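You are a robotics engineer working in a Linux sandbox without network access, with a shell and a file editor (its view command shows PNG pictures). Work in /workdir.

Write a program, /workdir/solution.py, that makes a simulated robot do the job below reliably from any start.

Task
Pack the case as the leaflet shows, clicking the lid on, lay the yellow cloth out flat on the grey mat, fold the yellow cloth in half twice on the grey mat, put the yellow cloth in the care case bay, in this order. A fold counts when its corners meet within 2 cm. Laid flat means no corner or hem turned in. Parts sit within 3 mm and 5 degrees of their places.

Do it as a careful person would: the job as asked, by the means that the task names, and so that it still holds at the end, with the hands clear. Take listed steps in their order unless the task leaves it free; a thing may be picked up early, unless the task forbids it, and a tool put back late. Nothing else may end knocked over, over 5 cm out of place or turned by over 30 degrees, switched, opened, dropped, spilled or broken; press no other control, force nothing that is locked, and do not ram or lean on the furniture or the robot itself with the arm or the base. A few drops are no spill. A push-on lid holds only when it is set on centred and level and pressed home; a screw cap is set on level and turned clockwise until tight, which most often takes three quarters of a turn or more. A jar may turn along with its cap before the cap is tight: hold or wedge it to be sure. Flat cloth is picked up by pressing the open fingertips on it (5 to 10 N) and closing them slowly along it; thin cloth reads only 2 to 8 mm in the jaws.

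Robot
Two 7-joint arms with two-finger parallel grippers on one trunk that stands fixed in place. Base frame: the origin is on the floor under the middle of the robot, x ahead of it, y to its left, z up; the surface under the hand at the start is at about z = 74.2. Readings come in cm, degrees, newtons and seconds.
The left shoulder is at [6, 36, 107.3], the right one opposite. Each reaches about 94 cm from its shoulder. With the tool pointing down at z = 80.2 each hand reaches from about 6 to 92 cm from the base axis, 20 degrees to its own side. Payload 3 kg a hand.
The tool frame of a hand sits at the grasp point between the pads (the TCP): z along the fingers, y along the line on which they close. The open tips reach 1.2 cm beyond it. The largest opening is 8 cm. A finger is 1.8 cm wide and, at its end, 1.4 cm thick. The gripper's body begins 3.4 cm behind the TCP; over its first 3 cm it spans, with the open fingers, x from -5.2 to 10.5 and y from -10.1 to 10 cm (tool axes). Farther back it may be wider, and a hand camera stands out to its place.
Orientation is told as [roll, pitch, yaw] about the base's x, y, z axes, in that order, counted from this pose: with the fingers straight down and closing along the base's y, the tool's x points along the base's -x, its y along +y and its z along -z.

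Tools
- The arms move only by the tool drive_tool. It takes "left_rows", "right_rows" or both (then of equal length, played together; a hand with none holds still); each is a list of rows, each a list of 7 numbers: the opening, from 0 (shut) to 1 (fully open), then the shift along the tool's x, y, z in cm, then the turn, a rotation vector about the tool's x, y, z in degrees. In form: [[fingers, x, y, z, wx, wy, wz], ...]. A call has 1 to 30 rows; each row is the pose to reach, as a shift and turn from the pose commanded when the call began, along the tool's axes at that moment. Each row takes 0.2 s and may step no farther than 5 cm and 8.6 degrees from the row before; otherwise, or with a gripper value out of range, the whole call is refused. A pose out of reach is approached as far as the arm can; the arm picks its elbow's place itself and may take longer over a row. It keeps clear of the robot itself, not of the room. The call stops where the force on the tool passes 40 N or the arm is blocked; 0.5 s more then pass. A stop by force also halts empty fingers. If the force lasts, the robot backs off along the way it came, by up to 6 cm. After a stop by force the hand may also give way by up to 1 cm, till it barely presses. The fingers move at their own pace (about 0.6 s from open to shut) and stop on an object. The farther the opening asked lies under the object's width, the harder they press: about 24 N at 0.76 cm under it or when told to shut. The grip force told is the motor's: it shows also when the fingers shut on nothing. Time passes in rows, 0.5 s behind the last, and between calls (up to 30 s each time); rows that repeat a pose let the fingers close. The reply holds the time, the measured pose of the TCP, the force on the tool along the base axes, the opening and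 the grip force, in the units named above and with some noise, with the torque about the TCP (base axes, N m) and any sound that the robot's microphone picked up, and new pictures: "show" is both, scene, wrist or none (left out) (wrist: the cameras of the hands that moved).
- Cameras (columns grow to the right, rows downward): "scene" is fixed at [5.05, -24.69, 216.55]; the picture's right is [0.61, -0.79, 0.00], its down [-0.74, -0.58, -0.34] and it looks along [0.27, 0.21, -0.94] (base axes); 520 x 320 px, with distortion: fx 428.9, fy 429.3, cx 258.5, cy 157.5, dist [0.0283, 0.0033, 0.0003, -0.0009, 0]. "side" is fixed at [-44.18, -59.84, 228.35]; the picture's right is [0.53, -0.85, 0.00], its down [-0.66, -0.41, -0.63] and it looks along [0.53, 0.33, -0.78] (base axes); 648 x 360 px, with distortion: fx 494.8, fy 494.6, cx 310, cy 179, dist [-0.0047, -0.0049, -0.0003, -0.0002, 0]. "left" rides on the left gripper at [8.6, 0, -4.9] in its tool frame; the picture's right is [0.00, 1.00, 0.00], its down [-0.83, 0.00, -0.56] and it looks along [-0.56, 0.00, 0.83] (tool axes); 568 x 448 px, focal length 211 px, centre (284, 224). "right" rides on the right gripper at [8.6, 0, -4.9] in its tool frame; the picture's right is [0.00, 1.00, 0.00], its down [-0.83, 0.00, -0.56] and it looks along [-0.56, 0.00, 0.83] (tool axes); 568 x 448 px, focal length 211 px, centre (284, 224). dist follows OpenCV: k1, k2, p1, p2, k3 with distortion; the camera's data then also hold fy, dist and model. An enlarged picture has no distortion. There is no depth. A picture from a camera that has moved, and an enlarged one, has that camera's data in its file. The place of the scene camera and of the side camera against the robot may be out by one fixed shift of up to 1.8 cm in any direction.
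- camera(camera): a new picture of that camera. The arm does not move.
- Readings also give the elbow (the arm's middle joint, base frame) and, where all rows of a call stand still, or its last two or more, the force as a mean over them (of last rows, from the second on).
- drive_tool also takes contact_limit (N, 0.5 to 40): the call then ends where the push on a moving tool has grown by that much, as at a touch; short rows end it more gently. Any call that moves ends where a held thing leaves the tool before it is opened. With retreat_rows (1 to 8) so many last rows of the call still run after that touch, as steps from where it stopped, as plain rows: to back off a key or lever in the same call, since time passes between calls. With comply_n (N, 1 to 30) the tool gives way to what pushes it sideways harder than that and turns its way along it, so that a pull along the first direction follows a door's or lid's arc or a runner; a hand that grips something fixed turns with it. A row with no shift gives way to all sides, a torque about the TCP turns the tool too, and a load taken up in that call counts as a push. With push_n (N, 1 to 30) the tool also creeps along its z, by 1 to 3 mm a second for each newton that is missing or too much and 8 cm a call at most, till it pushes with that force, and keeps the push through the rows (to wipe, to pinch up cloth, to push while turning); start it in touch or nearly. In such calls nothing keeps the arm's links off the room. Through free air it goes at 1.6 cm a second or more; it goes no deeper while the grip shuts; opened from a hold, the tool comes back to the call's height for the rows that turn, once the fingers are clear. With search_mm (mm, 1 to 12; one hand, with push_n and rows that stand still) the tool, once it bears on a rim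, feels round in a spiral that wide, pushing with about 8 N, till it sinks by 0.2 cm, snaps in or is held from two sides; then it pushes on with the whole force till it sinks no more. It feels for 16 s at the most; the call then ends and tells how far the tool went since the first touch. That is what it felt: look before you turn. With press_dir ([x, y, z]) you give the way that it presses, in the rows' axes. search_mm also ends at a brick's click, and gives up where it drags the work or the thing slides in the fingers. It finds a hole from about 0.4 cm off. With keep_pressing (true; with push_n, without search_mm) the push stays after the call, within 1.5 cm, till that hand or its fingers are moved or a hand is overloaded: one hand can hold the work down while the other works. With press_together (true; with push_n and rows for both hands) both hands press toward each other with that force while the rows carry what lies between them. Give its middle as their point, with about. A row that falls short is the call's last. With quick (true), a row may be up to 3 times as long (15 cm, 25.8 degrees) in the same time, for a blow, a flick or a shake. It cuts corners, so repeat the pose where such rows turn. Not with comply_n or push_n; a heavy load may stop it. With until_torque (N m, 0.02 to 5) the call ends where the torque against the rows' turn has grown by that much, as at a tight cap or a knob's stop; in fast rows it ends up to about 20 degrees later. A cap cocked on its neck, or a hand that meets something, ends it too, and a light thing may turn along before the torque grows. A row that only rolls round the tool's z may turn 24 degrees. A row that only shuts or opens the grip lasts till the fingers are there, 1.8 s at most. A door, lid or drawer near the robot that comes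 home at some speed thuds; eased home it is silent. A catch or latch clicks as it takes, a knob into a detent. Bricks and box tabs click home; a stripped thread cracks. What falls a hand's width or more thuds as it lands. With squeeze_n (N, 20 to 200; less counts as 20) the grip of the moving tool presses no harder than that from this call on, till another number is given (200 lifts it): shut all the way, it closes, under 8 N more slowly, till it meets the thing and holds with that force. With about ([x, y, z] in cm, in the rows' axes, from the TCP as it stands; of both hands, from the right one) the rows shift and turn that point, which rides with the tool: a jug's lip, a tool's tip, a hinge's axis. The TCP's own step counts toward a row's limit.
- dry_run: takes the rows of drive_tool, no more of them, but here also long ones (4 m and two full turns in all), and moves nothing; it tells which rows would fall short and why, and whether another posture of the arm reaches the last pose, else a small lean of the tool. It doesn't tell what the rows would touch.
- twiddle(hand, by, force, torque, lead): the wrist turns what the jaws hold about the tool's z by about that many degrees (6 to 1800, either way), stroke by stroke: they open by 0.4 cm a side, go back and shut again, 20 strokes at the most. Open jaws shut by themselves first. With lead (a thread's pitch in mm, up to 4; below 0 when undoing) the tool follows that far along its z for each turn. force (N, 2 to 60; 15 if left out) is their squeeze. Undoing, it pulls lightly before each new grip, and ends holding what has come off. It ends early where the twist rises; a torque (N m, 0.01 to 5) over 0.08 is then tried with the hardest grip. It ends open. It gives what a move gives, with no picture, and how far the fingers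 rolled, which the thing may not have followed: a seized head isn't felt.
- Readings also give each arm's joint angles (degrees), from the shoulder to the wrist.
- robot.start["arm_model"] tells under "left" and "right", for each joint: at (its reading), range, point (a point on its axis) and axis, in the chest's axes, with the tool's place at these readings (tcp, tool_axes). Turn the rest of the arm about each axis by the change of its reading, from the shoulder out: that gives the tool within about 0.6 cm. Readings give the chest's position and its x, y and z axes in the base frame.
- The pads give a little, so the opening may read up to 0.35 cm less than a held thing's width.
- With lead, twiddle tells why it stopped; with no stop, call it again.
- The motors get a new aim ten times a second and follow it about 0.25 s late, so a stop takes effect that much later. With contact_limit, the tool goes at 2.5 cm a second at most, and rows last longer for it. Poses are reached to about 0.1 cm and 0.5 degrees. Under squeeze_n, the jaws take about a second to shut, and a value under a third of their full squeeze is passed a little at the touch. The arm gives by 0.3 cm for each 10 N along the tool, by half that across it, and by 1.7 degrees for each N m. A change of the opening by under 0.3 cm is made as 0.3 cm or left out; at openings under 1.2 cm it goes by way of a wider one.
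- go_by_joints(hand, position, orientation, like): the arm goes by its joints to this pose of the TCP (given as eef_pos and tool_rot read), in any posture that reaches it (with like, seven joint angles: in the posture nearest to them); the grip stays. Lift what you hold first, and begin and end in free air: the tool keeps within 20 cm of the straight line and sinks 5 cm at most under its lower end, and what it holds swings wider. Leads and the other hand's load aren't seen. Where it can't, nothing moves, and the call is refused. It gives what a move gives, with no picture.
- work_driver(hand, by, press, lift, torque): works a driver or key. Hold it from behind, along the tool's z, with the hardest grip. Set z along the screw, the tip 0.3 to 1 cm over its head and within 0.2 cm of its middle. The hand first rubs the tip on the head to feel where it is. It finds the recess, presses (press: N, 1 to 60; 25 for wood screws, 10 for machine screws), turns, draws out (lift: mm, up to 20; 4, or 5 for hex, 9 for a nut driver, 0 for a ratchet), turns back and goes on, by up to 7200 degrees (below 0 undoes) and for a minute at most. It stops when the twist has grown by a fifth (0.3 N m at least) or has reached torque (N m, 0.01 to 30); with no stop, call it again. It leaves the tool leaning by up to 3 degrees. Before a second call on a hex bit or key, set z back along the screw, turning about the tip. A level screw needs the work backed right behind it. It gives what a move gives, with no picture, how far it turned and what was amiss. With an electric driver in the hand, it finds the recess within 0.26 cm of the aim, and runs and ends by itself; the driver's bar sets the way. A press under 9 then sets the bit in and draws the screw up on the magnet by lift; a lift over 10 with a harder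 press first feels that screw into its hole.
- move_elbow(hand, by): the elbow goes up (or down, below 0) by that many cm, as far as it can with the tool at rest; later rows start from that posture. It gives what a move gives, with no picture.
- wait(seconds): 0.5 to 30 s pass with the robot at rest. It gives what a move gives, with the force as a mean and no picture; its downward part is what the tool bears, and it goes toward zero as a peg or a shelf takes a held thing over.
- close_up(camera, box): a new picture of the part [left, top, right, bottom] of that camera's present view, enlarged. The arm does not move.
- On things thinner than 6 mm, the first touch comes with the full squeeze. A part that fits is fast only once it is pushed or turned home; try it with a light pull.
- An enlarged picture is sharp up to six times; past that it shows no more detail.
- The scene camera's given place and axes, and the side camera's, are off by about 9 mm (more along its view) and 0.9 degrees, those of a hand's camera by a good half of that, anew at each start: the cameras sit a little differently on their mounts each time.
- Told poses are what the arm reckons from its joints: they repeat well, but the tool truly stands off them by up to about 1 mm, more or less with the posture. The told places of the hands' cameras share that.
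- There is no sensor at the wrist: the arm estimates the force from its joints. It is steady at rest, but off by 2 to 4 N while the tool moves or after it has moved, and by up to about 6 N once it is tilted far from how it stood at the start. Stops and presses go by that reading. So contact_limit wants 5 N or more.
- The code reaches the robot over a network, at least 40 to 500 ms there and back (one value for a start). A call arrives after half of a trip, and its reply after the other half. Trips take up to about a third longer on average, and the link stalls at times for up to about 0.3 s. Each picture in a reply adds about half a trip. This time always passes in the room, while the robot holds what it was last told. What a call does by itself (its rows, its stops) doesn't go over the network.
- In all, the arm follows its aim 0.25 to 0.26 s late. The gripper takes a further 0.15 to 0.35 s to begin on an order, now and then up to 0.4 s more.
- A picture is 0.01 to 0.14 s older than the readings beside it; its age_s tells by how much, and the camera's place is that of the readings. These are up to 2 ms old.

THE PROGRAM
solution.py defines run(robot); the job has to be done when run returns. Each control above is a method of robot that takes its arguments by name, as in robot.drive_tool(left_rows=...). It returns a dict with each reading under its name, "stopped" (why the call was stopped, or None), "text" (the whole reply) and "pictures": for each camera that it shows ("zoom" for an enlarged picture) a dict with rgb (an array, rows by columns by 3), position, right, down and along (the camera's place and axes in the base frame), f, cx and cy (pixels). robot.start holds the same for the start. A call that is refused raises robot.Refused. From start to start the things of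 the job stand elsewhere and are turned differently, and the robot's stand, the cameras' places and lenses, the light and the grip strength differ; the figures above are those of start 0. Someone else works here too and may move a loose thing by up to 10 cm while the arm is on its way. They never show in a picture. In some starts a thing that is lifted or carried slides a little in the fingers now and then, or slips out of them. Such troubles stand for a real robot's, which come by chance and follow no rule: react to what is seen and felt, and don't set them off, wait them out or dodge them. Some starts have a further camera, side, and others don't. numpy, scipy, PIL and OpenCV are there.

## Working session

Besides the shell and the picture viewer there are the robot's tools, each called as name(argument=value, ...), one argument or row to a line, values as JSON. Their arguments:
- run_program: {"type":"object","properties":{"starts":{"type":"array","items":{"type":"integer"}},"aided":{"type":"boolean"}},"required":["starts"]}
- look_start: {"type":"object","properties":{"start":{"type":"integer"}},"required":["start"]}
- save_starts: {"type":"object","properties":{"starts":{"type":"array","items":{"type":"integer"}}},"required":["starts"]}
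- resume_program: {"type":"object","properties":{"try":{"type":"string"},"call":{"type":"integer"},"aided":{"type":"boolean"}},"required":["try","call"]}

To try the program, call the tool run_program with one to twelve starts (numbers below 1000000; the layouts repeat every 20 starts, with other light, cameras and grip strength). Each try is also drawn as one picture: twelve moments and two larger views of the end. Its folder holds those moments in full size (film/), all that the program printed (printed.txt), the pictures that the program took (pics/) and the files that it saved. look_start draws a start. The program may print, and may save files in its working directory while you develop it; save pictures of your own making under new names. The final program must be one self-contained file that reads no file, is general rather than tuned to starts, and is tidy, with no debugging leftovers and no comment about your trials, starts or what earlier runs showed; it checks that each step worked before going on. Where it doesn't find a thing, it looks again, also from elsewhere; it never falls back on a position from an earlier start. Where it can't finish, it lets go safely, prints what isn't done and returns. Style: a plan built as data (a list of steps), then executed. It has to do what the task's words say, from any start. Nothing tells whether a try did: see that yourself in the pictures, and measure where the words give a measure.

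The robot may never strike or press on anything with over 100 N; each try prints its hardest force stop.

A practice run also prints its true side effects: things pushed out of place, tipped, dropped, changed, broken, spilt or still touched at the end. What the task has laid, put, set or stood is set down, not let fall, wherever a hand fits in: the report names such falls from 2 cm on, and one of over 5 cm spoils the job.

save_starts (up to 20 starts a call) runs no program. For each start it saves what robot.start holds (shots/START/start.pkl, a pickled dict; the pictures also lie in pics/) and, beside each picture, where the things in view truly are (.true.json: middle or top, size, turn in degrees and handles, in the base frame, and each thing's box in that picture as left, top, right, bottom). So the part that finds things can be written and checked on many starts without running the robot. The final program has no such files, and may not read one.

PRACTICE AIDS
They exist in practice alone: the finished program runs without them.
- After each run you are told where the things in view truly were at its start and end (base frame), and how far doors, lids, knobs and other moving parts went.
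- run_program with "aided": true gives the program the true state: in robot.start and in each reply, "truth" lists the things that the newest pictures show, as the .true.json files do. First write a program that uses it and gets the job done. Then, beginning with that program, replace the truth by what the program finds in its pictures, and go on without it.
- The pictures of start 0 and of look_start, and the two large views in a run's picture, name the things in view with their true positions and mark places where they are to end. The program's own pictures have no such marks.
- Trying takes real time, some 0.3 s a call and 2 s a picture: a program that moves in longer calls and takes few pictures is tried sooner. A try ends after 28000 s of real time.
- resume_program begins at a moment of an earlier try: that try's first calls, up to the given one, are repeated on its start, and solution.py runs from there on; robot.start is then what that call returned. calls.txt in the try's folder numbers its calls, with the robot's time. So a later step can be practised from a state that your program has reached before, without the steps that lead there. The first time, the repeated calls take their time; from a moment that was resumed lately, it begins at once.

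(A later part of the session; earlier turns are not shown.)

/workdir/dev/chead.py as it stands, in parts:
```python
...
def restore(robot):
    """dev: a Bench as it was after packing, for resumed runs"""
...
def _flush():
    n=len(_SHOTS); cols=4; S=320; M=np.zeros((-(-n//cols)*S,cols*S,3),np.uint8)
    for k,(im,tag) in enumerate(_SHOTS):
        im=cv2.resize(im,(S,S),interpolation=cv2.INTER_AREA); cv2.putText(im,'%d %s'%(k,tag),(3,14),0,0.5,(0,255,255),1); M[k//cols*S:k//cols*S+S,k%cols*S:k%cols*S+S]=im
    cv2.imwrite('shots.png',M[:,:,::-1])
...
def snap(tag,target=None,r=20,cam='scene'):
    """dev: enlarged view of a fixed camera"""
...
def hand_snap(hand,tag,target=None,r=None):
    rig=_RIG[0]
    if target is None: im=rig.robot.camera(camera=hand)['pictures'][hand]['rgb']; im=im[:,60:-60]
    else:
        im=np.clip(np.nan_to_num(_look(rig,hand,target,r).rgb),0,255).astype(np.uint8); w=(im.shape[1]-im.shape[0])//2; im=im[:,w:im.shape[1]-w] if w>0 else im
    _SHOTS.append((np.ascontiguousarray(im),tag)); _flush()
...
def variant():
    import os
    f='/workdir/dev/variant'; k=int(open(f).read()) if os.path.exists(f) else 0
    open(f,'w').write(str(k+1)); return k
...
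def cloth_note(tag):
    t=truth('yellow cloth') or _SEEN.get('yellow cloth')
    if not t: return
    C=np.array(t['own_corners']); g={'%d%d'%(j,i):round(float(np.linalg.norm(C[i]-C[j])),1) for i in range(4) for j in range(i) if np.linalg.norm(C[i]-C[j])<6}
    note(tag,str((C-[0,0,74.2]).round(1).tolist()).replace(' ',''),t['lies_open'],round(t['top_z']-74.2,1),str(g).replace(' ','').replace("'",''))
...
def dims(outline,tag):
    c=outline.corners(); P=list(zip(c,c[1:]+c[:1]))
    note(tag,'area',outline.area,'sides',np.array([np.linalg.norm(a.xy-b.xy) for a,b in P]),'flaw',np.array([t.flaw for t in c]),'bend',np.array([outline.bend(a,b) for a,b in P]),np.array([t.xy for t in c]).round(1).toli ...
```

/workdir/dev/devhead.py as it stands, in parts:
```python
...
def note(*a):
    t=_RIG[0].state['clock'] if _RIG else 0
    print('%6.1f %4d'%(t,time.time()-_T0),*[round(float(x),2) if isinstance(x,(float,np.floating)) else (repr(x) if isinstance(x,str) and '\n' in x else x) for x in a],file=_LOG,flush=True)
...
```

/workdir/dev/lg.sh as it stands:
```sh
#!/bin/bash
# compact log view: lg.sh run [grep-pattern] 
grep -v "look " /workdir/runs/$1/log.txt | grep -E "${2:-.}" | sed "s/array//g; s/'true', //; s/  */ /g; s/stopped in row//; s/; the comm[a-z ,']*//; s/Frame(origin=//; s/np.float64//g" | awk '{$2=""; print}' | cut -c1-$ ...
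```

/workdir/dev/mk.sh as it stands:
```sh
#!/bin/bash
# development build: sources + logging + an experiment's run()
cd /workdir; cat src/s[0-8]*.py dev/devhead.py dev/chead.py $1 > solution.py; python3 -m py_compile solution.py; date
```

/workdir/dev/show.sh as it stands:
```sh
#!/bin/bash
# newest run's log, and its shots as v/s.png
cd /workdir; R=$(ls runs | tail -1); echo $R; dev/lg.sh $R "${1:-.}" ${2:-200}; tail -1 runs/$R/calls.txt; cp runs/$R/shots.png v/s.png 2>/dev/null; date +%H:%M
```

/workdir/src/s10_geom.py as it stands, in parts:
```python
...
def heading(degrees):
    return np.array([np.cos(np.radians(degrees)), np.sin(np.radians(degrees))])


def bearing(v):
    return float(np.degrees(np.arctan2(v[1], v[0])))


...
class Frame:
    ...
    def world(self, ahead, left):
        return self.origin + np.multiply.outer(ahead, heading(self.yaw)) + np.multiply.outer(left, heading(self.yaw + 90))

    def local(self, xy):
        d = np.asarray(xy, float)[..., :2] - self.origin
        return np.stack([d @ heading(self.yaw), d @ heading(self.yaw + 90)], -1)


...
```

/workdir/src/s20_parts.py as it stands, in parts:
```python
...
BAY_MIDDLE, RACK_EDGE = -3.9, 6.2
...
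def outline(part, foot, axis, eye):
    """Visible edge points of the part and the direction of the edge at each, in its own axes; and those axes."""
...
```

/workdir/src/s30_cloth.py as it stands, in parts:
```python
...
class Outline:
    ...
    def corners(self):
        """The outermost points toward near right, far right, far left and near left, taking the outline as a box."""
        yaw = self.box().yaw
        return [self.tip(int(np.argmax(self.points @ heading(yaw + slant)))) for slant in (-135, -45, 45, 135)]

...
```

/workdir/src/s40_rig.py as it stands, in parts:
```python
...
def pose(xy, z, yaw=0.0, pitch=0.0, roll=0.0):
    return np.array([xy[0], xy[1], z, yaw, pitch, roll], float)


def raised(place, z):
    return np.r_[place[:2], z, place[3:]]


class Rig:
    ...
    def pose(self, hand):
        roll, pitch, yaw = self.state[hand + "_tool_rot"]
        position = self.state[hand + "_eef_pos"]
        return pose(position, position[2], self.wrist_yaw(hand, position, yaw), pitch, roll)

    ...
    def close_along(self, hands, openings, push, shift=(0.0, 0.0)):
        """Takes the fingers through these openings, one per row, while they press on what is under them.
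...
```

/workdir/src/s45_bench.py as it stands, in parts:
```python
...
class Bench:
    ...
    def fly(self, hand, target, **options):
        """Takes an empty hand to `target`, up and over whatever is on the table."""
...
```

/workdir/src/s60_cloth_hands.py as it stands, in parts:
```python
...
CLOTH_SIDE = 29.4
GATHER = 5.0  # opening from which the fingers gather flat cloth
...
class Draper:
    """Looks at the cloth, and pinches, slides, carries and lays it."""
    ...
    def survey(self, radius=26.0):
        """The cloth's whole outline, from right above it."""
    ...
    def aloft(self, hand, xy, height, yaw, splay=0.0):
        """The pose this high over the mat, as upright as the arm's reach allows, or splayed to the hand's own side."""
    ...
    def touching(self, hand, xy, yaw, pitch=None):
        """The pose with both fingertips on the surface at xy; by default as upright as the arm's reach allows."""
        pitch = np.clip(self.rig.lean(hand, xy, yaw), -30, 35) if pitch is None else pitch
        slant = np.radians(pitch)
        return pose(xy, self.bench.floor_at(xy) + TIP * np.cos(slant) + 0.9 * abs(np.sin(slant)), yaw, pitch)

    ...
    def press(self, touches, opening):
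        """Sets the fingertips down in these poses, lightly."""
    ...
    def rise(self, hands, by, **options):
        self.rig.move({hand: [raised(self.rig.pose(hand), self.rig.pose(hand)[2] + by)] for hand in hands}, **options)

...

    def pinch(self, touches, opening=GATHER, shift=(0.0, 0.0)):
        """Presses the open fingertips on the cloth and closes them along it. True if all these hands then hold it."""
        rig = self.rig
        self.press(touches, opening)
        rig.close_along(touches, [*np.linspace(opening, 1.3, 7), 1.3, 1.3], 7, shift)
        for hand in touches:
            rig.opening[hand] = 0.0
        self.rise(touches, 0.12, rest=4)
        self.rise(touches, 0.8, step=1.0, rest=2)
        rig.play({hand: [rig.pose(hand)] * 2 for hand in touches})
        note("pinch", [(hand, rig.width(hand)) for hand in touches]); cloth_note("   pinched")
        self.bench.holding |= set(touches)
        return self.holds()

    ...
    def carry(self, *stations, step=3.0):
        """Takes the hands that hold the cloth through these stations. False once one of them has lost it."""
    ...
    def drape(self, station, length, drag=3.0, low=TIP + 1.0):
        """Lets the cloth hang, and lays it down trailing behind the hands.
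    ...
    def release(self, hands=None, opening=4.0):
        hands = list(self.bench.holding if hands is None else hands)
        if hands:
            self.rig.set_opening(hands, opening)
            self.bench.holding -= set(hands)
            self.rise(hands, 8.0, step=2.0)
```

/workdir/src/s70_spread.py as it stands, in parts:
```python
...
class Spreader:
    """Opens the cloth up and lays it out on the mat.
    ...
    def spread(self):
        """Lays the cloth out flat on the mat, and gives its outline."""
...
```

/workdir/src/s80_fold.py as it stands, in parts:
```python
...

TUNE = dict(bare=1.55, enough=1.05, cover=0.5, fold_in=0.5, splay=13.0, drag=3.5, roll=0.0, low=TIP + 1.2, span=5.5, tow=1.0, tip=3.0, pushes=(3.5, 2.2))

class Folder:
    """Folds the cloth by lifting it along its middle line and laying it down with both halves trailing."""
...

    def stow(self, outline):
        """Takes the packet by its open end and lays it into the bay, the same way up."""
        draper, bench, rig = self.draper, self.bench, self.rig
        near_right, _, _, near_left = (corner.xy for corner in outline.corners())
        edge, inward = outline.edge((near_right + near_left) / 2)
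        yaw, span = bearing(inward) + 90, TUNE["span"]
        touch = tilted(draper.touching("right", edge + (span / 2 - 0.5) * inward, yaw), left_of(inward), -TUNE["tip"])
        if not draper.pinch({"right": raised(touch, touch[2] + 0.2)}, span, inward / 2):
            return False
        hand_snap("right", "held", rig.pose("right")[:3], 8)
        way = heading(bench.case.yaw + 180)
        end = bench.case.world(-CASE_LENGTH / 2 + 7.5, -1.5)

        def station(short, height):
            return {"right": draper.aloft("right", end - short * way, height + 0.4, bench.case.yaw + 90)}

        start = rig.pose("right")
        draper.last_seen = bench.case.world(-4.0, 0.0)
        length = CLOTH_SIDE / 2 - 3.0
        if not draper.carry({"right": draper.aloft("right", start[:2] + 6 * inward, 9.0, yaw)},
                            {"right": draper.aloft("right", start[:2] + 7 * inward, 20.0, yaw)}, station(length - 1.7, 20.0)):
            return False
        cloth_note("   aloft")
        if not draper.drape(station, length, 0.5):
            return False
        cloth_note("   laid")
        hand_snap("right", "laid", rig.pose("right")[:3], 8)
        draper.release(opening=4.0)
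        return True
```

```bash
cd /workdir && cat src/s20_parts.py | head -80; ls runs | tail -60; tail -30 runs/051_start0/calls.txt
```

```text
# ---------------------------------------------------------------- the parts and the case

# Each colour as (middle, spread) of Picture.tones; further entries are the same colour under glare.
COLOURS = {
    "black": [((-0.90, 0.05, -0.05), (0.40, 0.07, 0.09)), ((-0.40, 0.00, 0.01), (0.16, 0.05, 0.05))],
    "bristle": [((-0.70, 0.08, -0.06), (0.30, 0.06, 0.07))],
    "green": [((-0.45, -0.42, -0.22), (0.45, 0.16, 0.12))],
    "cream": [((0.15, 0.06, -0.11), (0.30, 0.06, 0.08))],
    "brass": [((-0.55, 0.33, -0.60), (0.35, 0.08, 0.17))],
    "beech": [((-0.35, 0.23, -0.38), (0.35, 0.05, 0.11))],
    "rouge": [((-0.60, 0.60, -0.15), (0.45, 0.12, 0.12))],
    "blue": [((-0.50, -0.35, 0.30), (0.50, 0.20, 0.17))],
    "wax": [((0.38, 0.14, -0.54), (0.25, 0.07, 0.16)), ((0.58, 0.08, -0.38), (0.15, 0.05, 0.09))],
    "red": [((-0.60, 0.77, -0.18), (0.45, 0.13, 0.12)), ((-0.20, 0.55, -0.08), (0.30, 0.10, 0.08)),
            ((0.12, 0.36, -0.01), (0.22, 0.08, 0.06))],
    "pine": [((0.25, 0.16, -0.30), (0.30, 0.07, 0.09))],
}
# The sides of a lying part are lit from above.
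LIT_COLOURS = {
    "green": [((-0.25, -0.38, -0.18), (0.35, 0.14, 0.10))],
    "cream": [((0.52, 0.03, -0.06), (0.20, 0.05, 0.07))],
    "brass": [((0.25, 0.15, -0.42), (0.35, 0.08, 0.15))],
    "beech": [((0.15, 0.21, -0.32), (0.25, 0.05, 0.07))],
    "blue": [((-0.10, -0.35, 0.33), (0.35, 0.15, 0.12))],
}


def likeness(tones, colour, lit=False):
    shades = (COLOURS | LIT_COLOURS if lit else COLOURS)[colour]
    misfit = np.min([(((tones - middle) / spread) ** 2).sum(-1) for middle, spread in shades], 0)
    return np.exp(-0.25 * misfit).astype(np.float32)


@dataclass(frozen=True)
class Part:
    """A round part standing on its foot."""
    name: str
    profile: tuple  # (height, radius) from the foot up
    top: str        # the colour of its top
    bands: tuple    # (from, to, colour) up its side
    rings: tuple    # heights at which an edge runs round it
    grip: float     # height of the grasp point

    @property
    def height(self):
        return self.profile[-1][0]

    @property
    def radius(self):
        return max(r for _, r in self.profile)

    def radius_at(self, height):
        return np.interp(height, *zip(*self.profile), left=0.0, right=0.0)

    @property
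    def lying_height(self):
        return float(self.radius_at(2.0))

    def width_at(self, grip):
        """The width between the pads, gripped at this height."""
        return 2 * float(self.radius_at(np.arange(grip - 1.0, grip + 0.5, 0.05)).max())


TIN = Part("wax tin", ((0, 2.5), (3.45, 2.5), (3.6, 2.45)), "wax", (), (3.6,), 3.4)
LID = Part("red lid", ((0, 2.7), (1.15, 2.7), (1.3, 2.55)), "red", (), (0.05, 1.15), 1.4)
BOTTLE = Part("polish bottle", ((0, 1.7), (6.2, 1.7), (7.2, 1.03), (8.6, 1.03), (8.7, 0.95)), "black",
              ((1.7, 5.6, "cream"), (5.7, 7.1, "green")), (1.6, 5.65, 7.2, 8.6), 6.0)
ROUGE = Part("rouge stick", ((0, 1.15), (5.8, 1.15), (6.1, 0.95)), "rouge",
             ((0.4, 4.2, "blue"),), (0.25, 4.3, 5.8), 5.4)
BRUSH = Part("wax brush", ((0, 0.88), (4.1, 0.88), (4.11, 0.92), (5.4, 0.92), (7.15, 1.15), (7.6, 0.9)), "bristle",
             ((0.3, 4.0, "beech"), (4.2, 5.3, "brass"), (5.6, 7.1, "bristle")), (0.05, 4.1, 5.4, 7.15), 5.0)
PARTS = (TIN, LID, BOTTLE, ROUGE, BRUSH)

CASE_LENGTH, CASE_WIDTH, CASE_HEIGHT = 29.0, 24.0, 3.4
CASE_FLOOR, CASE_RACK = 0.6, 2.05  # heights over the table of its floor and of the rack with the holes
BAY_MIDDLE, RACK_EDGE = -3.9, 6.2
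HOLE_ROW = 9.97
HOLES = {BOTTLE: (8.58, 1.76), TIN: (2.03, 2.56), ROUGE: (-4.02, 1.2), BRUSH: (-8.92, 0.95)}  # (to the left, radius)


014_start9
015_start0
016_start0
017_start0
018_start0
019_start0
020_start0
021_start0
021_start1
021_start10
021_start12
021_start13
021_start16
021_start17
021_start3
021_start4
021_start5
021_start6
021_start7
022_start0
023_start0
024_start0
024_start1
024_start10
024_start12
024_start13
024_start16
024_start17
024_start3
024_start4
024_start5
024_start6
024_start7
025_start0
026_start0
027_start0
028_start0
029_start0
030_start0
031_start0
032_start0
033_start0
034_start0
035_start0
036_start0
037_start0
038_start0
039_start0
040_start0
041_start0
042_start0
043_start0
044_start0
045_start0
046_start0
047_start0
048_start0
049_start0
050_start0
051_start0
320 635.0 s close_up
321 637.4 s drive_tool
322 639.7 s drive_tool
323 643.4 s drive_tool
324 645.3 s drive_tool
325 646.5 s drive_tool
326 648.4 s drive_tool
327 650.7 s drive_tool
328 652.8 s drive_tool
329 653.0 s close_up
330 654.6 s drive_tool
331 656.1 s drive_tool
332 660.0 s drive_tool
333 660.3 s close_up
334 662.9 s drive_tool
335 665.0 s drive_tool
336 666.5 s drive_tool
337 668.1 s drive_tool
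338 669.6 s drive_tool
339 671.3 s drive_tool
340 674.2 s drive_tool
341 674.4 s close_up
342 676.9 s drive_tool
343 679.2 s drive_tool
344 680.3 s drive_tool
345 682.0 s drive_tool
346 683.8 s drive_tool
347 685.3 s drive_tool
348 687.6 s drive_tool
349 687.8 s close_up
```

View /workdir/start0/pics/000_scene.png

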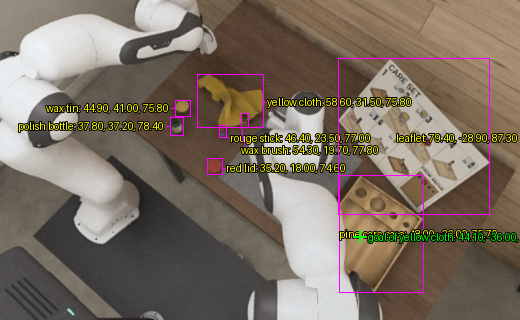

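```bash
cd /workdir && cat > dev/c3.py <<'EOF'
TRY='009_start0'
def run(robot):
    bench=restore(robot); dr=Draper(bench); sp=Spreader(dr)
    try:
        o=sp.spread(); dims(o,'flat')
    except Trouble as e:
        note('TROUBLE',e)
EOF
dev/mk.sh dev/c3.py
```

```text
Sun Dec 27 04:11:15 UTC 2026
```

resume_program(
  try="009_start0",
  call=151,
  aided=true,
)

```text
start 0: the program ran to its end; ended at 1379 s after 474 calls; force stops 0; side effects: care cloth is still touched; picture: runs/052_start0/film.png
truly, at the start (base frame, cm): polish bottle middle [37.8, 37.2, 78.4], turned -79.0 degrees; wax tin middle [44.9, 41.0, 75.8], turned 169.0 degrees; rouge stick middle [46.4, 23.5, 77.0], turned -100.0 degrees; wax brush middle [54.3, 19.7, 77.8], turned 28.0 degrees; red lid middle [35.2, 18.0, 74.6], turned -126.0 degrees; yellow cloth middle [58.6, 31.5, 75.8], its own corners [[55.6, 42.4, 74.1], [55.5, 33.3, 74.1], [69.1, 23.7, 74.1], [48.5, 27.6, 74.1]], 30% lying open; grey mat top [51.0, -3.5, 74.2], turned -90.0 degrees; care case bay top [44.1, -36.0, 74.6], turned -90.0 degrees; pine care case middle [48.0, -36.0, 75.7], turned -90.0 degrees; leaflet middle [79.4, -28.9, 87.3], turned -107.0 degrees
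truly, at the end (base frame, cm): polish bottle middle [58.0, -27.4, 78.9], turned -80.0 degrees; wax tin middle [58.1, -33.9, 76.4], turned -42.0 degrees; rouge stick middle [58.0, -40.1, 77.6], turned -100.0 degrees; wax brush middle [58.0, -44.9, 78.4], turned -22.0 degrees; red lid middle [58.1, -33.9, 77.9], turned -126.0 degrees; yellow cloth middle [49.1, 27.8, 75.9], its own corners [[45.0, 20.3, 74.1], [44.8, 27.2, 75.1], [45.0, 28.9, 76.1], [53.4, 20.8, 74.1]], 15% lying open; grey mat top [51.0, -3.5, 74.2], turned -90.0 degrees; care case bay top [44.1, -36.0, 74.6], turned -90.0 degrees; leaflet middle [79.4, -28.9, 87.3], turned -107.0 degrees; pine care case middle [48.0, -36.0, 75.7], turned -90.0 degrees
```

```bash
cd /workdir && dev/show.sh . 190
```

```text
052_start0
283.1  restored 009_start0 ([50.92, -3.45]), yaw=0.0)
286.9  spread [[55.6,42.4,-0.1],[55.5,33.3,-0.1],[69.1,23.7,-0.1],[48.5,27.6,-0.1]] 0.3 5.7 {}
286.9  flat? 258.73 [14.63 24.89 5.48 21.45] [2.34 4. 1.29 1.87] [1.68 6.98 0.26 5.57] 48.24
286.9  hem 3.18 -1 0.3 0 0
297.9  press ('l', ([ 62.92, 27.52, -133.18, -0. ]), ([ 0.03, -0.03, 0.32]), (3.3))
306.0  pinch [('left', 0.18)]
306.0  pinched [[56.9,42.8,0.1],[56.2,32.6,-0.1],[70.4,22.2,-0.1],[49.3,25.3,-0.1]] 0.3 4.6 {}
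315.5  hung [[46.1,-10.9,19.8],[52.8,-15.1,22.3],[53.5,-15.8,32.6],[53.8,-19.6,29.8]] 0.13 45.5 {23:4.7}
315.5  [(0.16, ([-0.6, 0.8, -0.3]))]
332.7  trailing right [51.21 7.98] -85.41 90.12 0.1 true 0 0.2 16.73
332.7  step failed
343.8  spread [[51.5,7.5,0.1],[56.1,12.8,1.1],[53.8,19.2,2.5],[52.2,14.5,0.8]] 0.26 5.2 {13:4.3,23:5.2}
343.8  flat? 219.99 [13.55 20.31 6.35 16.29] [0.96 0.3 1.75 1.9 ] [0.43 3.77 0.7 1.5 ] 33.82
343.8  hem 3.64 1 0.25 0 0
354.6  press ('l', ([ 47.68, 13.73, -137.1 , -0. ]), ([ 0.04, -0.01, 0.12]), (3.9))
361.3  pinch [('left', 0.23)]
361.3  pinched [[49.6,8.3,0.1],[56.3,12.4,0.7],[54.4,19.0,2.5],[51.7,13.3,4.1]] 0.24 5.1 {13:5.8}
370.1  hung [[51.0,-15.9,38.3],[51.7,-15.5,35.9],[51.4,-10.2,21.8],[52.2,-11.4,43.8]] 0.12 45.6 {01:2.5}
370.1  [(0.23, ([-0.6, -0.5, -1.1]))]
387.9  STOP right hand out of reach, approached as far as the arm can row 3 (row 3: the arm would meet the other arm; short by 3.6 cm and 0.0 degrees)
387.9  untwist right hand out of reach, approached as far as the arm can [5.5, 50.3, 51.7, 81.2, -28.1, 88.9, 29.5]
399.0  STOP right hand out of reach, approached as far as the arm can row 13 (row 13: the arm would meet the other arm; short by 1.4 cm and 1.0 degrees)
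399.0  trailing right [48.29 16.25] -113.98 123.06 0.29 true 2 4.7 8.62
399.0  step failed
417.1  spread [[52.5,24.9,0.2],[59.7,31.4,0.0],[52.9,17.5,-0.1],[51.8,31.5,3.0]] 0.25 4.7 {}
417.1  flat? 211.02 [17.9 8.2 14.76 9.74] [3.14 1.19 0.49 2.25] [6.61 0.35 0.98 1.02] 35.31
417.1  hem 7.86 -1 0.24 0 0
425.9  press ('l', ([ 52.72, 29.95, -87.76, 0. ]), ([0.06, 0. , 0.55]), (4.7))
434.1  pinch [('left', 0.23)]
434.1  pinched [[51.4,24.5,3.2],[61.1,30.4,-0.1],[52.8,17.1,-0.1],[53.3,32.3,0.0]] 0.25 4.8 {}
443.6  hung [[52.3,-20.8,39.3],[48.9,-8.9,29.2],[52.9,-18.4,13.6],[52.6,-15.8,28.8]] 0.14 45.6 {}
443.6  [(0.23, ([-0.2, 0.3, -0.7]))]
459.7  trailing right [48.99 0.1 ] -81.33 86.39 0.3 true 2 1.1 24.64
466.8  press ('r', ([48.63, 2.47, 8.67, 0. ]), ([0.06, 0. , 0.18]), (4.1))
475.0  pinch [('right', 0.2)]
475.0  pinched [[48.9,18.7,1.5],[56.9,22.4,-0.1],[49.7,1.1,0.1],[51.8,17.0,2.2]] 0.33 4.1 {03:3.4}
483.7  hung [[65.0,12.7,32.0],[65.7,11.2,17.3],[63.0,-5.9,28.5],[64.2,7.3,8.9]] 0.16 32.2 {}
483.7  [(0.2, ([ 0.7, 2.1, -0.2])), (0.22, ([-0.6, -0.6, -0.8]))]
500.3  trailing left [54.75 7.26] -3.65 99.39 0.11 true 3 0.2 20.2
500.3  step failed
514.9  hung [[43.7,-20.5,10.8],[56.4,-14.2,21.2],[50.3,-15.7,41.4],[52.6,-18.3,18.1]] 0.12 44.5 {}
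514.9  [(0.2, ([ 1.4, 0.7, -1.1]))]
539.2  spread [[38.2,-3.1,0.1],[58.0,7.7,0.7],[51.2,26.1,-0.1],[49.1,4.2,1.8]] 0.42 2.8 {}
539.2  flat? 339.7 [ 6.66 30.65 2.49 32.92] [3.29 5.57 3.27 1.1 ] [ 2.14 10.69 0.73 2.43] 32.79
539.2  hem 3.29 -1 0.39 0 0
547.9  press ('l', ([ 51.43, 5.78, -51.29, 0. ]), ([-0.02, -0.03, 0.3 ]), (3.8))
555.7  pinch [('left', 1.13)]
555.7  pinched [[42.0,-4.0,0.1],[58.0,7.6,0.7],[51.7,26.4,0.0],[49.6,6.2,2.3]] 0.4 4.3 {}
563.6  hung [[54.3,-13.6,31.6],[43.2,-11.2,17.4],[49.3,-4.3,23.2],[48.4,-12.9,47.1]] 0.17 47.1 {}
563.6  [(0.43, ([-0.3, 0.5, -1.7]))]
581.5  STOP right hand out of reach, approached as far as the arm can row 3 (row 3: the arm would meet the other arm; short by 3.0 cm and 0.0 degrees)
581.5  untwist right hand out of reach, approached as far as the arm can [48.8, 35.3, -8.4, 86.2, 9.5, 82.8, 7.8]
590.8  STOP right hand out of reach, approached as far as the arm can row 13 (row 13: the arm would meet the other arm; short by 0.6 cm and 0.0 degrees)
590.8  trailing right [40.25 13.08] -92.88 165.94 0.1 true 1 4.9 15.02
590.8  step failed
603.8  spread [[57.4,21.5,0.6],[35.1,13.3,2.2],[47.2,20.7,0.2],[47.7,26.6,2.3]] 0.31 3.9 {}
603.8  flat? 249.39 [13.24 12.69 15.04 22.06] [1.79 1.09 1.85 2.88] [3.27 3.25 4.59 0.58] 35.84
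603.8  hem 2.93 -1 0.29 0 0
613.2  press ('l', ([ 39.92, 15.12, -91.74, 0. ]), ([0.01, 0.05, 0.41]), (2.9))
621.2  pinch [('left', 0.23)]
621.2  pinched [[56.4,20.6,-0.1],[38.0,14.0,1.5],[47.1,20.4,0.2],[47.2,26.5,1.6]] 0.3 3.9 {}
629.6  hung [[54.5,-9.7,23.6],[48.3,-15.3,41.4],[50.6,-16.8,25.1],[47.0,-12.4,15.7]] 0.12 45.2 {}
629.6  [(0.23, ([-0.5, 1.4, -0.9]))]
646.9  trailing right [46.84 5.29] -89.61 104.34 0.15 true 3 0.2 19.65
646.9  step failed
657.9  spread [[53.5,15.4,-0.1],[49.2,25.2,1.3],[48.8,15.1,0.8],[46.7,5.1,1.3]] 0.41 4.3 {02:4.8}
657.9  flat? 342.87 [11.68 17.15 19.4 22.46] [1.75 0.84 1.85 2.07] [0.33 0.71 1.44 3.01] 36.85
657.9  hem 2.78 -1 0.4 0 0
665.5  press ('l', ([ 42.6 , 18.85, -18.21, 0. ]), ([ 0.05, -0.02, 0.38]), (4.3))
673.2  pinch [('left', 0.29)]
673.2  pinched [[53.6,15.4,-0.1],[48.6,24.5,1.5],[49.6,15.0,1.9],[45.8,6.6,1.5]] 0.36 4.4 {02:4.5}
682.2  hung [[56.0,-18.4,36.0],[47.7,-6.1,22.3],[53.5,-20.7,21.6],[48.5,-19.0,32.4]] 0.15 45.1 {}
682.2  [(0.29, ([ 0. , 0.5, -0.8]))]
699.7  trailing right [52.93 7.41] -90.8 96.01 0.15 true 2 0.5 17.51
699.7  step failed
713.9  spread [[55.3,18.5,0.6],[47.7,20.6,-0.2],[52.6,7.0,1.8],[49.7,17.3,4.9]] 0.28 4.9 {}
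713.9  flat? 233.95 [13.95 15.81 13.82 16.97] [0.42 2.06 0.85 2.4 ] [1.39 1.17 2.22 3.77] 34.04
713.9  hem 4.97 -1 0.27 0 0
722.3  press ('l', ([ 56.36, 12.76, -39.1 , 0. ]), ([0.07, 0.02, 0.16]), (4.4))
729.7  pinch [('left', 0.23)]
729.7  pinched [[55.0,17.2,0.8],[47.7,20.4,-0.2],[56.7,10.3,3.3],[49.0,16.1,4.7]] 0.24 4.7 {}
738.2  hung [[51.0,-6.8,12.2],[45.9,-6.7,19.8],[49.5,-17.4,41.4],[46.5,-17.3,26.6]] 0.09 44.8 {}
738.2  [(0.23, ([ 0.5, -0.2, -0.1]))]
756.2  trailing right [52.28 5.19] -108.14 86.76 0.25 true 0 0.4 19.75
756.2  step failed
771.7  spread [[52.0,4.9,0.1],[44.9,15.4,1.1],[52.1,25.9,2.8],[48.8,15.4,3.2]] 0.33 3.6 {13:4.4}
771.7  flat? 279.18 [ 4.16 25.49 13.78 21.67] [0.57 1.85 3.09 4.76] [0.11 2.6 2.27 2.94] 35.8
771.7  hem 3.09 1 0.32 0 0
781.5  press ('l', ([ 48.27, 11.38, -117.08, 0. ]), ([0.05, 0. , 0.36]), (4.1))
789.4  pinch [('left', 0.32)]
789.4  pinched [[51.8,4.7,0.1],[47.4,15.7,0.1],[53.1,24.0,2.0],[48.6,13.8,4.6]] 0.3 4.6 {13:5.0}
797.6  hung [[53.2,-17.7,31.9],[50.7,-11.9,39.2],[46.6,-14.8,19.9],[43.8,-9.0,40.9]] 0.14 45.0 {}
797.6  [(0.27, ([-0.2, 0.4, 0. ]))]
815.3  trailing right [49.35 9.45] -78.85 86.1 0.15 true 2 0.4 15.27
815.3  step failed
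828.7  spread [[58.7,21.4,2.5],[52.0,28.7,0.6],[49.5,9.1,0.1],[42.5,30.7,0.2]] 0.28 4.8 {}
828.7  flat? 229.3 [18.6 16.04 18.09 9.29] [2.74 0.33 4.06 1.88] [2.74 9.13 3.23 2.68] 37.7
828.7  hem 5.34 1 0.27 0 0
840.5  press ('l', ([ 46.56, 14.5 , -157.73, -0. ]), ([0.02, 0.05, 0.14]), (4.9))
849.2  pinch [('left', 0.25)]
849.2  pinched [[60.1,22.9,2.5],[51.8,28.5,0.7],[46.9,11.1,0.1],[41.9,27.5,0.3]] 0.26 4.6 {}
858.3  hung [[52.3,-17.1,9.9],[52.7,-9.3,18.3],[51.5,-13.0,40.0],[51.3,-8.0,26.6]] 0.09 46.3 {}
858.3  [(0.23, ([0.5, 0.3, 0.1]))]
873.5  trailing right [49.84 -2.76] -88.78 74.59 0.55 true 0 0.3 27.4
881.1  press ('r', ([49.79, -0.36, 1.22, 0. ]), ([0.05, 0.01, 0.19]), (3.2))
889.7  pinch [('right', 0.0)]
889.7  pinched [[49.6,-3.1,0.1],[50.7,13.5,0.1],[53.0,27.9,-0.1],[45.0,17.1,-0.1]] 0.31 4.8 {}
889.7  CLOTH LOST {'right'} [([49.79, -0.38, 76.01])]
893.1  trailing right [49.71 -2.77] -87.52 90.79 0.82 true 0 0.4 26.21
901.4  press ('r', ([49.56, 0.83, 2.48, 0. ]), ([-0.01, 0.01, 0.14]), (4.1))
908.6  pinch [('right', 0.22)]
908.6  pinched [[48.8,-0.8,0.1],[50.8,13.5,0.1],[53.0,27.9,-0.1],[45.4,16.1,-0.1]] 0.29 4.8 {13:6.0}
917.3  hung [[61.0,-6.6,29.9],[59.0,4.8,10.3],[62.2,20.1,26.8],[62.1,7.7,17.0]] 0.2 33.3 {}
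917.3  [(0.22, ([ 0.5, 1.6, -2.3])), (0.23, ([-0.5, -0.1, -0.2]))]
934.2  trailing left [49.47 7.69] 11.77 129.53 0.15 true 3 3.4 16.65
934.2  step failed
949.0  hung [[51.2,-18.5,42.7],[45.8,-19.1,21.1],[43.3,-14.7,11.4],[51.7,-20.1,24.9]] 0.1 44.5 {}
949.0  [(0.22, ([ 0.4, -0.5, -1.5]))]
973.0  spread [[52.9,21.2,1.6],[46.4,6.2,0.3],[41.7,-3.9,0.1],[49.3,11.3,2.0]] 0.39 4.3 {}
973.0  flat? 320.71 [ 3.12 29.12 6.41 29.97] [2.47 2.84 1.74 2.7 ] [1.04 8.34 1.28 2.86] 30.3
973.0  hem 2.7 -1 0.37 0 0
981.1  press ('l', ([ 46.96, 1.34, -54.41, 0. ]), ([-0.02, 0.02, 0.18]), (3.9))
988.5  pinch [('left', 0.22)]
988.5  pinched [[54.0,21.8,2.1],[45.4,5.7,0.7],[43.9,-3.2,0.1],[48.6,10.5,1.9]] 0.37 4.6 {13:5.9}
996.3  hung [[49.2,-7.5,12.0],[49.0,-16.6,23.5],[48.9,-16.5,39.0],[56.1,-10.8,28.3]] 0.1 45.1 {}
996.3  [(0.22, ([0.2, 1.1, 0.3]))]
1011.5  trailing right [47.41 4.02] -87.29 51.86 0.44 true 0 0.4 20.87
1011.5  step failed
1024.9  spread [[47.6,3.7,0.3],[49.4,15.1,2.6],[47.8,23.5,1.3],[48.8,22.1,-0.2]] 0.28 4.6 {23:2.3}
1024.9  flat? 228.89 [ 1.68 25.52 8.92 26.66] [2.35 1.68 2.37 2.32] [0.26 3.02 1.97 2.76] 34.32
1024.9  hem 2.35 -1 0.26 0 0
1032.5  press ('l', ([44.78, 23.88, -5.47, 0. ]), ([ 0.07, -0.03, 0.35]), (3.9))
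1039.5  pinch [('left', 0.18)]
1039.5  pinched [[47.3,4.0,1.0],[48.3,14.6,2.4],[50.6,21.9,1.9],[48.8,21.9,-0.2]] 0.26 4.3 {23:2.8}
1048.7  hung [[48.0,-18.1,23.1],[51.2,-18.6,30.3],[53.2,-11.1,29.3],[49.7,-13.3,30.0]] 0.14 44.6 {13:5.5,23:4.2}
1048.7  [(0.18, ([-0.1, 2. , -0.1]))]
1066.8  STOP right hand out of reach, approached as far as the arm can row 3 (row 3: the arm would meet the other arm; short by 2.1 cm and 0.0 degrees)
1066.8  untwist right hand out of reach, approached as far as the arm can [50.8, 36.2, -10.0, 84.9, 10.3, 83.3, 8.2]
1078.0  STOP right hand out of reach, approached as far as the arm can row 14 (row 14: the arm would meet the other arm; short by 3.3 cm and 1.0 degrees)
1078.0  trailing right [42.14 9.99] -115.65 90.95 0.25 true 0 0.2 16.35
1078.0  step failed
1091.7  spread [[42.2,9.5,0.2],[53.4,15.4,2.7],[53.3,20.5,-0.1],[48.3,20.0,0.1]] 0.29 4.3 {12:5.8,23:5.0}
1091.7  flat? 243.95 [14.44 16.67 3.97 21.68] [1.15 2.33 2.83 6.04] [0.85 3.56 0.61 3.64] 34.97
1091.7  hem 5.09 1 0.28 0 0
1100.2  press ('l', ([ 48.32, 13.59, -68.02, 0. ]), ([0.04, 0.01, 0.16]), (3.6))
1107.8  pinch [('left', 0.22)]
1107.8  pinched [[44.3,10.3,0.4],[52.5,14.4,1.0],[53.3,20.5,-0.1],[48.4,20.2,-0.1]] 0.26 4.4 {23:4.9}
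1116.3  hung [[49.3,-15.7,38.4],[45.4,-15.4,24.0],[49.1,-7.2,12.1],[51.4,-14.8,20.8]] 0.13 44.9 {}
1116.3  [(0.22, ([-1.2, 0.5, -0.4]))]
1134.8  trailing right [45.64 5.17] -91.49 55.65 0.82 true 2 1.3 19.92
1134.8  step failed
1146.8  spread [[47.6,24.1,3.5],[47.7,14.1,0.4],[46.7,5.9,0.1],[52.9,11.9,0.1]] 0.32 3.5 {13:5.7}
1146.8  flat? 271.99 [14.38 17.25 7.37 24.48] [2.43 1.08 3.31 3.31] [0.51 2.13 1.31 4.78] 34.74
1146.8  hem 3.31 -1 0.31 0 0
1154.5  press ('l', ([ 50. , 11.92, -41.14, 0. ]), ([0.07, 0.04, 0.25]), (4.7))
1162.5  pinch [('left', 0.25)]
1162.5  pinched [[48.5,24.0,3.5],[47.4,14.5,3.7],[46.1,5.0,0.1],[52.8,10.9,0.1]] 0.3 4.4 {}
1171.0  hung [[51.2,-11.8,18.6],[54.1,-12.5,27.7],[49.1,-17.7,36.5],[51.8,-15.5,42.0]] 0.11 45.8 {}
1171.0  [(0.25, ([-0.9, 1.3, -1.3]))]
1189.2  trailing right [54.79 10.91] -63.4 56.87 0.55 true 0 0.2 14.56
1189.2  step failed
1202.7  spread [[54.8,10.7,0.1],[48.5,16.3,0.6],[47.7,20.4,2.4],[52.3,25.7,1.8]] 0.25 5.9 {12:4.5}
1202.7  flat? 202.0 [15.18 18.77 10.65 10.66] [3.36 1.81 4. 2.51] [2.01 1.47 2.47 3.23] 33.37
1202.7  hem 4.25 1 0.23 0 0
1214.2  press ('l', ([ 44.77, 22.93, -146.04, -0. ]), ([0.03, 0. , 0.19]), (5.3))
1223.1  pinch [('left', 0.31)]
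1223.1  pinched [[53.1,10.8,0.1],[46.0,17.5,0.3],[44.9,22.9,1.5],[52.5,26.7,2.7]] 0.25 6.5 {12:5.6}
1232.2  hung [[50.5,-17.1,26.3],[52.9,-13.3,38.6],[50.0,-13.1,44.0],[49.9,-4.8,40.0]] 0.11 47.6 {}
1232.2  [(0.31, ([-1. , 0.1, 0.1]))]
1249.7  STOP right hand out of reach, approached as far as the arm can row 5 (row 5: the arm would meet the other arm; short by 3.2 cm and 0.0 degrees)
1249.7  untwist right hand out of reach, approached as far as the arm can [29.9, 42.2, 21.3, 77.4, -6.5, 85.3, 20.7]
1259.8  STOP right hand out of reach, approached as far as the arm can row 14 (row 14: the arm would meet the other arm; short by 2.5 cm and 1.0 degrees)
1259.8  trailing right [46.55 15.01] -140.0 21.8 0.25 true 0 1.4 10.65
1259.8  step failed
1274.0  spread [[44.9,14.2,1.1],[56.8,27.3,0.4],[53.0,28.8,0.5],[47.6,34.7,-0.1]] 0.23 4.4 {12:4.1}
1274.0  flat? 181.55 [13.47 14.5 14.08 9.65] [4.11 3.2 0.29 2.33] [2.42 1.39 1.48 1.34] 38.36
1274.0  hem 5.96 1 0.21 0 0
1285.5  press ('l', ([ 50.03, 30.49, -135.94, -0. ]), ([0.05, 0.02, 0.39]), (3.1))
1293.0  pinch [('left', 0.38)]
1293.0  pinched [[45.5,13.7,1.2],[56.7,28.1,0.3],[52.6,30.9,-0.1],[48.9,33.2,0.0]] 0.21 5.5 {12:5.0,23:4.4}
1302.7  hung [[58.4,-16.0,29.1],[46.9,-13.6,36.1],[49.5,-10.3,42.5],[46.0,-13.2,39.6]] 0.12 48.0 {13:3.6,23:5.4}
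1302.7  [(0.38, ([-0.6, 1.4, -1.8]))]
1320.9  trailing right [55.32 14.48] -95.62 106.32 0.41 true 0 4.0 11.58
1320.9  step failed
1335.3  spread [[59.1,15.9,0.3],[46.7,24.3,-0.1],[49.2,28.8,-0.1],[46.1,20.1,-0.1]] 0.17 5.6 {12:5.1,13:4.2}
1335.3  flat? 134.83 [11.17 6.11 15.93 10.95] [5.8 2.83 2.55 5.48] [1.67 1.13 2.19 3.37] 34.31
1335.3  hem 7.38 -1 0.16 0 0
1346.8  press ('l', ([ 49.84, 23.82, -144.01, -0. ]), ([0.05, 0.04, 0.66]), (4.8))
1354.5  pinch [('left', 0.5)]
1354.5  pinched [[57.6,15.9,0.0],[48.0,23.2,-0.2],[50.6,27.8,0.0],[46.3,18.1,-0.1]] 0.15 5.1 {12:5.3,13:5.4}
1363.5  hung [[48.9,-6.4,28.4],[47.1,-11.7,37.5],[45.3,-12.8,41.7],[53.5,-20.4,40.3]] 0.1 47.3 {12:4.7}
1363.5  [(0.49, ([-0.7, 0.6, -0.9]))]
1379.1  TROUBLE the cloth is not in the picture
625 1379.3 s close_up
05:20
```

View /workdir/v/s.png

```text
read_image /workdir/v/s.png failed: ret.returncode=1, ret.stderr=b'convert: the picture is 1280x4480 pixels; each side may be at most 4096\n'
```

```bash
cd /workdir && grep -n close_up runs/051_start0/calls.txt | head -60 | tail -22 | tr '\n' ';'; python3 - <<'EOF'
import re
s=open('src/s80_fold.py').read()
i=s.index('    def stow(self, outline):')
s=s[:i]+'''    def stow(self, outline):
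        """Takes the packet by its four free corners and lays it into the bay, the same way up."""
        draper, bench, rig = self.draper, self.bench, self.rig
        box = outline.box()
        outward = heading(box.yaw + 135)
        near = box.local(outline.points[np.linalg.norm(outline.points - outline.corners()[3].xy, axis=1) < 6.0])
        corner = box.world(near[:, 0].min(), near[:, 1].max())
        depth = TUNE["depth"]
        if not draper.pinch({"right": draper.touching("right", corner - depth * outward, bearing(outward))}, min(8.0, 2 * depth + 2.4), TUNE["push"]):
            return False
        hand_snap("right", "held", rig.pose("right")[:3], 8)
        way = heading(bench.case.yaw + 135)
        end = bench.case.world(BAY_MIDDLE - CLOTH_SIDE / 4, CLOTH_SIDE / 4) - depth * way

        def station(short, height):
            return {"right": draper.aloft("right", end - short * way, height + 0.4, bearing(way) % 360)}

        start = rig.pose("right")
        draper.last_seen = bench.case.world(BAY_MIDDLE, 0.0)
        length = CLOTH_SIDE / np.sqrt(2) - depth
        if not draper.carry({"right": draper.aloft("right", start[:2] - 5 * outward, 12.0, start[3])},
                            {"right": draper.aloft("right", start[:2] - 10 * outward, length + 9, start[3])}, station(length - 2, length + 9)):
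            return False
        cloth_note("   aloft"); snap("aloft", rig.pose("right")[:3] - [0, 0, 10], 16)
        if not draper.drape(station, length, TUNE["tow"]):
            return False
        cloth_note("   laid")
        hand_snap("right", "laid", rig.pose("right")[:3], 8)
        draper.release(opening=4.0)
        return True
'''
s=s.replace("span=5.5, tow=1.0, tip=3.0,","depth=2.4, tow=0.5, push=4,")
open('src/s80_fold.py','w').write(s)
s=open('src/s60_cloth_hands.py').read()
s=s.replace("def pinch(self, touches, opening=GATHER, shift=(0.0, 0.0)):","def pinch(self, touches, opening=GATHER, push=7):").replace("1.3, 1.3], 7, shift)","1.3, 1.3], push)")
open('src/s60_cloth_hands.py','w').write(s)
s=open('dev/chead.py').read()
s=s.replace("n=len(_SHOTS); cols=4; S=320;","n=len(_SHOTS); cols=4 if n<13 else 6; S=320 if n<13 else 240;")
open('dev/chead.py','w').write(s)
EOF
cat > dev/c2.py <<'EOF'
TRY='009_start0'
def run(robot):
    bench=restore(robot); dr=Draper(bench); f=Folder(dr); dr.last_seen=bench.mat.origin+[-3,3]
    o=dr.survey(14); dims(o,'packet')
    if not f.stow(o): return
    o=dr.survey(14); dims(o,'stowed')
EOF
dev/mk.sh dev/c2.py; grep -E "packet" runs/051_start0/log.txt | cut -c1-200
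```

```text
167:167 325.1 s close_up;171:171 331.9 s close_up;174:174 335.6 s close_up;178:178 347.4 s close_up;185:185 367.4 s close_up;193:193 384.8 s close_up;196:196 395.9 s close_up;199:199 401.8 s close_up;201:201 406.6 s close_up;202:202 406.9 s close_up;210:210 425.1 s close_up;218:218 443.8 s close_up;225:225 460.9 s close_up;228:228 462.6 s close_up;247:247 504.6 s close_up;250:250 506.4 s close_up;253:253 515.8 s close_up;260:260 525.6 s close_up;279:279 568.7 s close_up;287:287 581.7 s close_up;295:295 594.2 s close_up;303:303 607.3 s close_up;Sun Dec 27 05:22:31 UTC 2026
 568.5  136 packet area 209.72 sides [13.38 14.14 14.03 13.9 ] flaw [0.34 0.51 0.54 0.09] bend [0.26 1.   0.4  0.43] [[42.5, -7.3], [55.9, -7.8], [56.9, 6.3], [42.8, 6.6]]
 568.5  136 packet [[42.8,6.8,0.1],[43.1,6.9,0.1],[44.1,5.5,0.1],[42.6,5.5,0.4]] 0.25 2.6 {01:0.3,02:1.8,12:1.7,03:1.3,13:1.5,23:1.5}
```

resume_program(
  try="051_start0",
  call=279,
  aided=true,
)

```text
start 0: the program ran to its end; ended at 617 s after 29 calls; force stops 1, the hardest at 40 N; side effects: none; picture: runs/053_start0/film.png
truly, at the start (base frame, cm): polish bottle middle [37.8, 37.2, 78.4], turned -79.0 degrees; wax tin middle [44.9, 41.0, 75.8], turned 169.0 degrees; rouge stick middle [46.4, 23.5, 77.0], turned -100.0 degrees; wax brush middle [54.3, 19.7, 77.8], turned 28.0 degrees; red lid middle [35.2, 18.0, 74.6], turned -126.0 degrees; yellow cloth middle [58.6, 31.5, 75.8], its own corners [[55.6, 42.4, 74.1], [55.5, 33.3, 74.1], [69.1, 23.7, 74.1], [48.5, 27.6, 74.1]], 30% lying open; grey mat top [51.0, -3.5, 74.2], turned -90.0 degrees; care case bay top [44.1, -36.0, 74.6], turned -90.0 degrees; pine care case middle [48.0, -36.0, 75.7], turned -90.0 degrees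; leaflet middle [79.4, -28.9, 87.3], turned -107.0 degrees
truly, at the end (base frame, cm): polish bottle middle [58.0, -27.4, 78.9], turned -80.0 degrees; wax tin middle [58.1, -33.9, 76.4], turned -42.0 degrees; rouge stick middle [58.0, -40.1, 77.6], turned -100.0 degrees; wax brush middle [58.0, -44.9, 78.4], turned -22.0 degrees; red lid middle [58.1, -33.9, 77.9], turned -126.0 degrees; yellow cloth middle [44.0, -36.3, 76.0], its own corners [[37.4, -29.7, 75.0], [37.4, -30.3, 74.7], [38.8, -30.2, 75.3], [36.9, -30.5, 75.9]], 22% lying open; grey mat top [51.0, -3.5, 74.2], turned -90.0 degrees; care case bay top [44.1, -36.0, 74.6], turned -90.0 degrees; pine care case middle [48.0, -36.0, 75.7], turned -90.0 degrees; leaflet middle [79.4, -28.9, 87.3], turned -107.0 degrees
```

```bash
cd /workdir && dev/show.sh . 190
```

```text
053_start0
568.7  restored 009_start0 ([50.92, -3.45]), yaw=0.0)
570.2  packet area 209.5 sides [13.38 14.13 14.05 13.93] flaw [0.41 0.55 0.52 0.38] bend [0.26 0.97 0.36 0.47] [[42.5, -7.3], [55.9, -7.8], [56.9, 6.3], [42.9, 6.6]]
570.2  packet [[42.8,6.8,0.1],[43.1,6.9,0.1],[44.1,5.5,0.1],[42.6,5.5,0.4]] 0.25 2.6 {01:0.3,02:1.8,12:1.7,03:1.3,13:1.5,23:1.5}
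581.0  press ('r', ([ 44.28, 5.33, 132.09, 0. ]), ([0.05, 0.04, 0. ]), (3.4))
587.3  pinch [('right', 0.41)]
587.3  pinched [[43.5,6.4,1.3],[43.7,6.1,0.7],[44.4,5.4,1.1],[43.8,5.9,1.9]] 0.21 4.3 {01:0.7,02:1.4,12:1.1,03:0.8,13:1.2,23:1.1}
596.9  aloft [[49.1,-40.9,26.7],[49.3,-41.1,26.2],[50.0,-41.8,26.5],[49.4,-41.4,27.3]] 0.13 29.4 {01:0.6,02:1.3,12:1.0,03:0.8,13:1.1,23:1.1}
600.6  hung [[49.3,-41.1,21.4],[49.6,-41.3,20.9],[50.3,-42.0,21.3],[49.7,-41.6,22.0]] 0.14 24.1 {01:0.6,02:1.3,12:1.1,03:0.9,13:1.1,23:1.0}
600.6  [(0.41, ([ 0.5, -0.4, 0.7]))]
607.5  laid [[37.6,-29.3,1.6],[37.9,-29.7,1.0],[38.5,-30.3,1.4],[37.9,-29.9,2.3]] 0.19 5.3 {01:0.8,02:1.4,12:0.9,03:1.0,13:1.3,23:1.2}
616.6  stowed area 182.06 sides [13.75 14.15 12.86 11.25] flaw [0.95 0.79 0.88 1.72] bend [1.64 0.81 0.4 1.11] [[37.3, -41.2], [50.7, -44.1], [50.2, -29.9], [37.3, -29.9]]
616.6  stowed [[37.4,-29.7,0.8],[37.4,-30.3,0.5],[38.8,-30.2,1.1],[36.9,-30.5,1.7]] 0.22 4.5 {01:0.7,02:1.5,12:1.5,03:1.3,13:1.3,23:2.0}
308 616.8 s close_up
05:29
```

View /workdir/v/s.png

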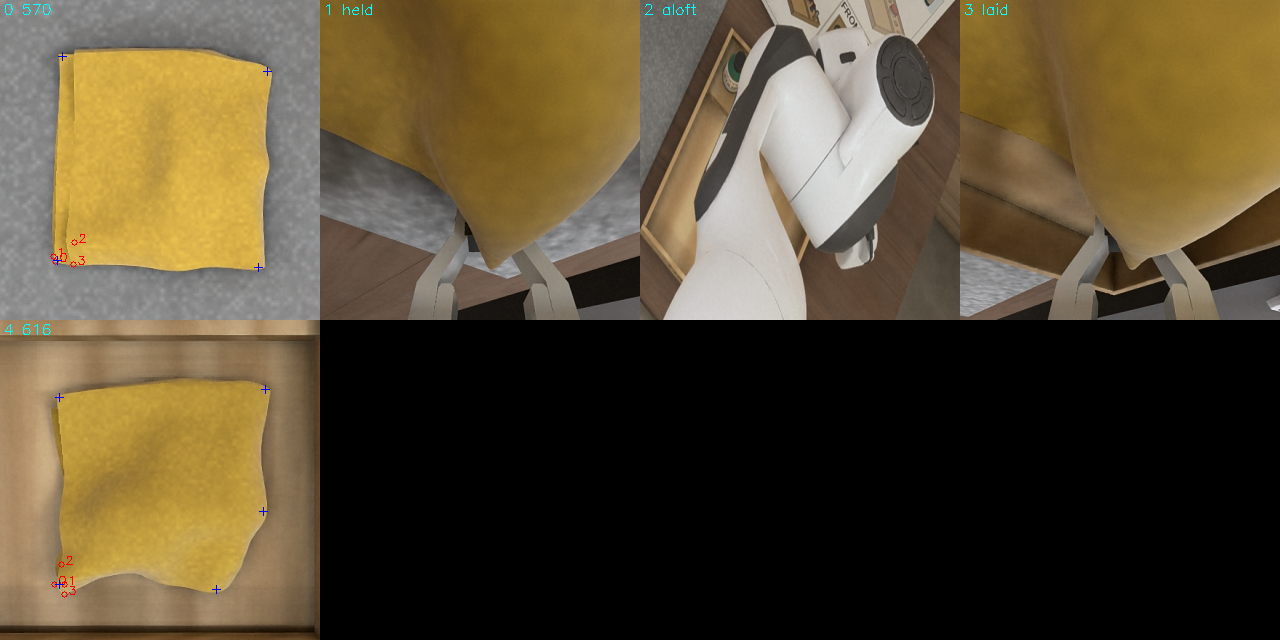

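```bash
cd /workdir && cat > dev/c2.py <<'EOF'
TRY='009_start0'
def run(robot):
    bench=restore(robot); dr=Draper(bench); f=Folder(dr); rig=bench.rig; dr.last_seen=bench.case.world(-4.,0.)
    v=variant(); corner=np.array([37.3,-29.9]); way=heading(-45)
    if v==0:
        dr.press({'right':dr.touching('right',corner+7*way,45)},6.0); cloth_note('pressed'); dr.rise(['right'],8,step=2.)
    else:
        t=dr.touching('right',corner+6*way,135); rig.opening['right']=0.5
        bench.fly('right',raised(t,t[2]+6)); 
        rows=[[o/8,0,0,z,0,0,0] for o,z in zip(np.r_[.5,.5,np.linspace(.5,5,8)],np.linspace(.5,5.3,10))]
        rig.state=robot.drive_tool(right_rows=rows); cloth_note('down')
        rig.close_along(['right'],np.linspace(5,7,5),3); cloth_note('spread'); dr.rise(['right'],8,step=2.)
    o=dr.survey(14); dims(o,'end')
EOF
dev/mk.sh dev/c2.py; rm -f dev/variant
```

```text
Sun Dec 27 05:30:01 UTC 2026
```

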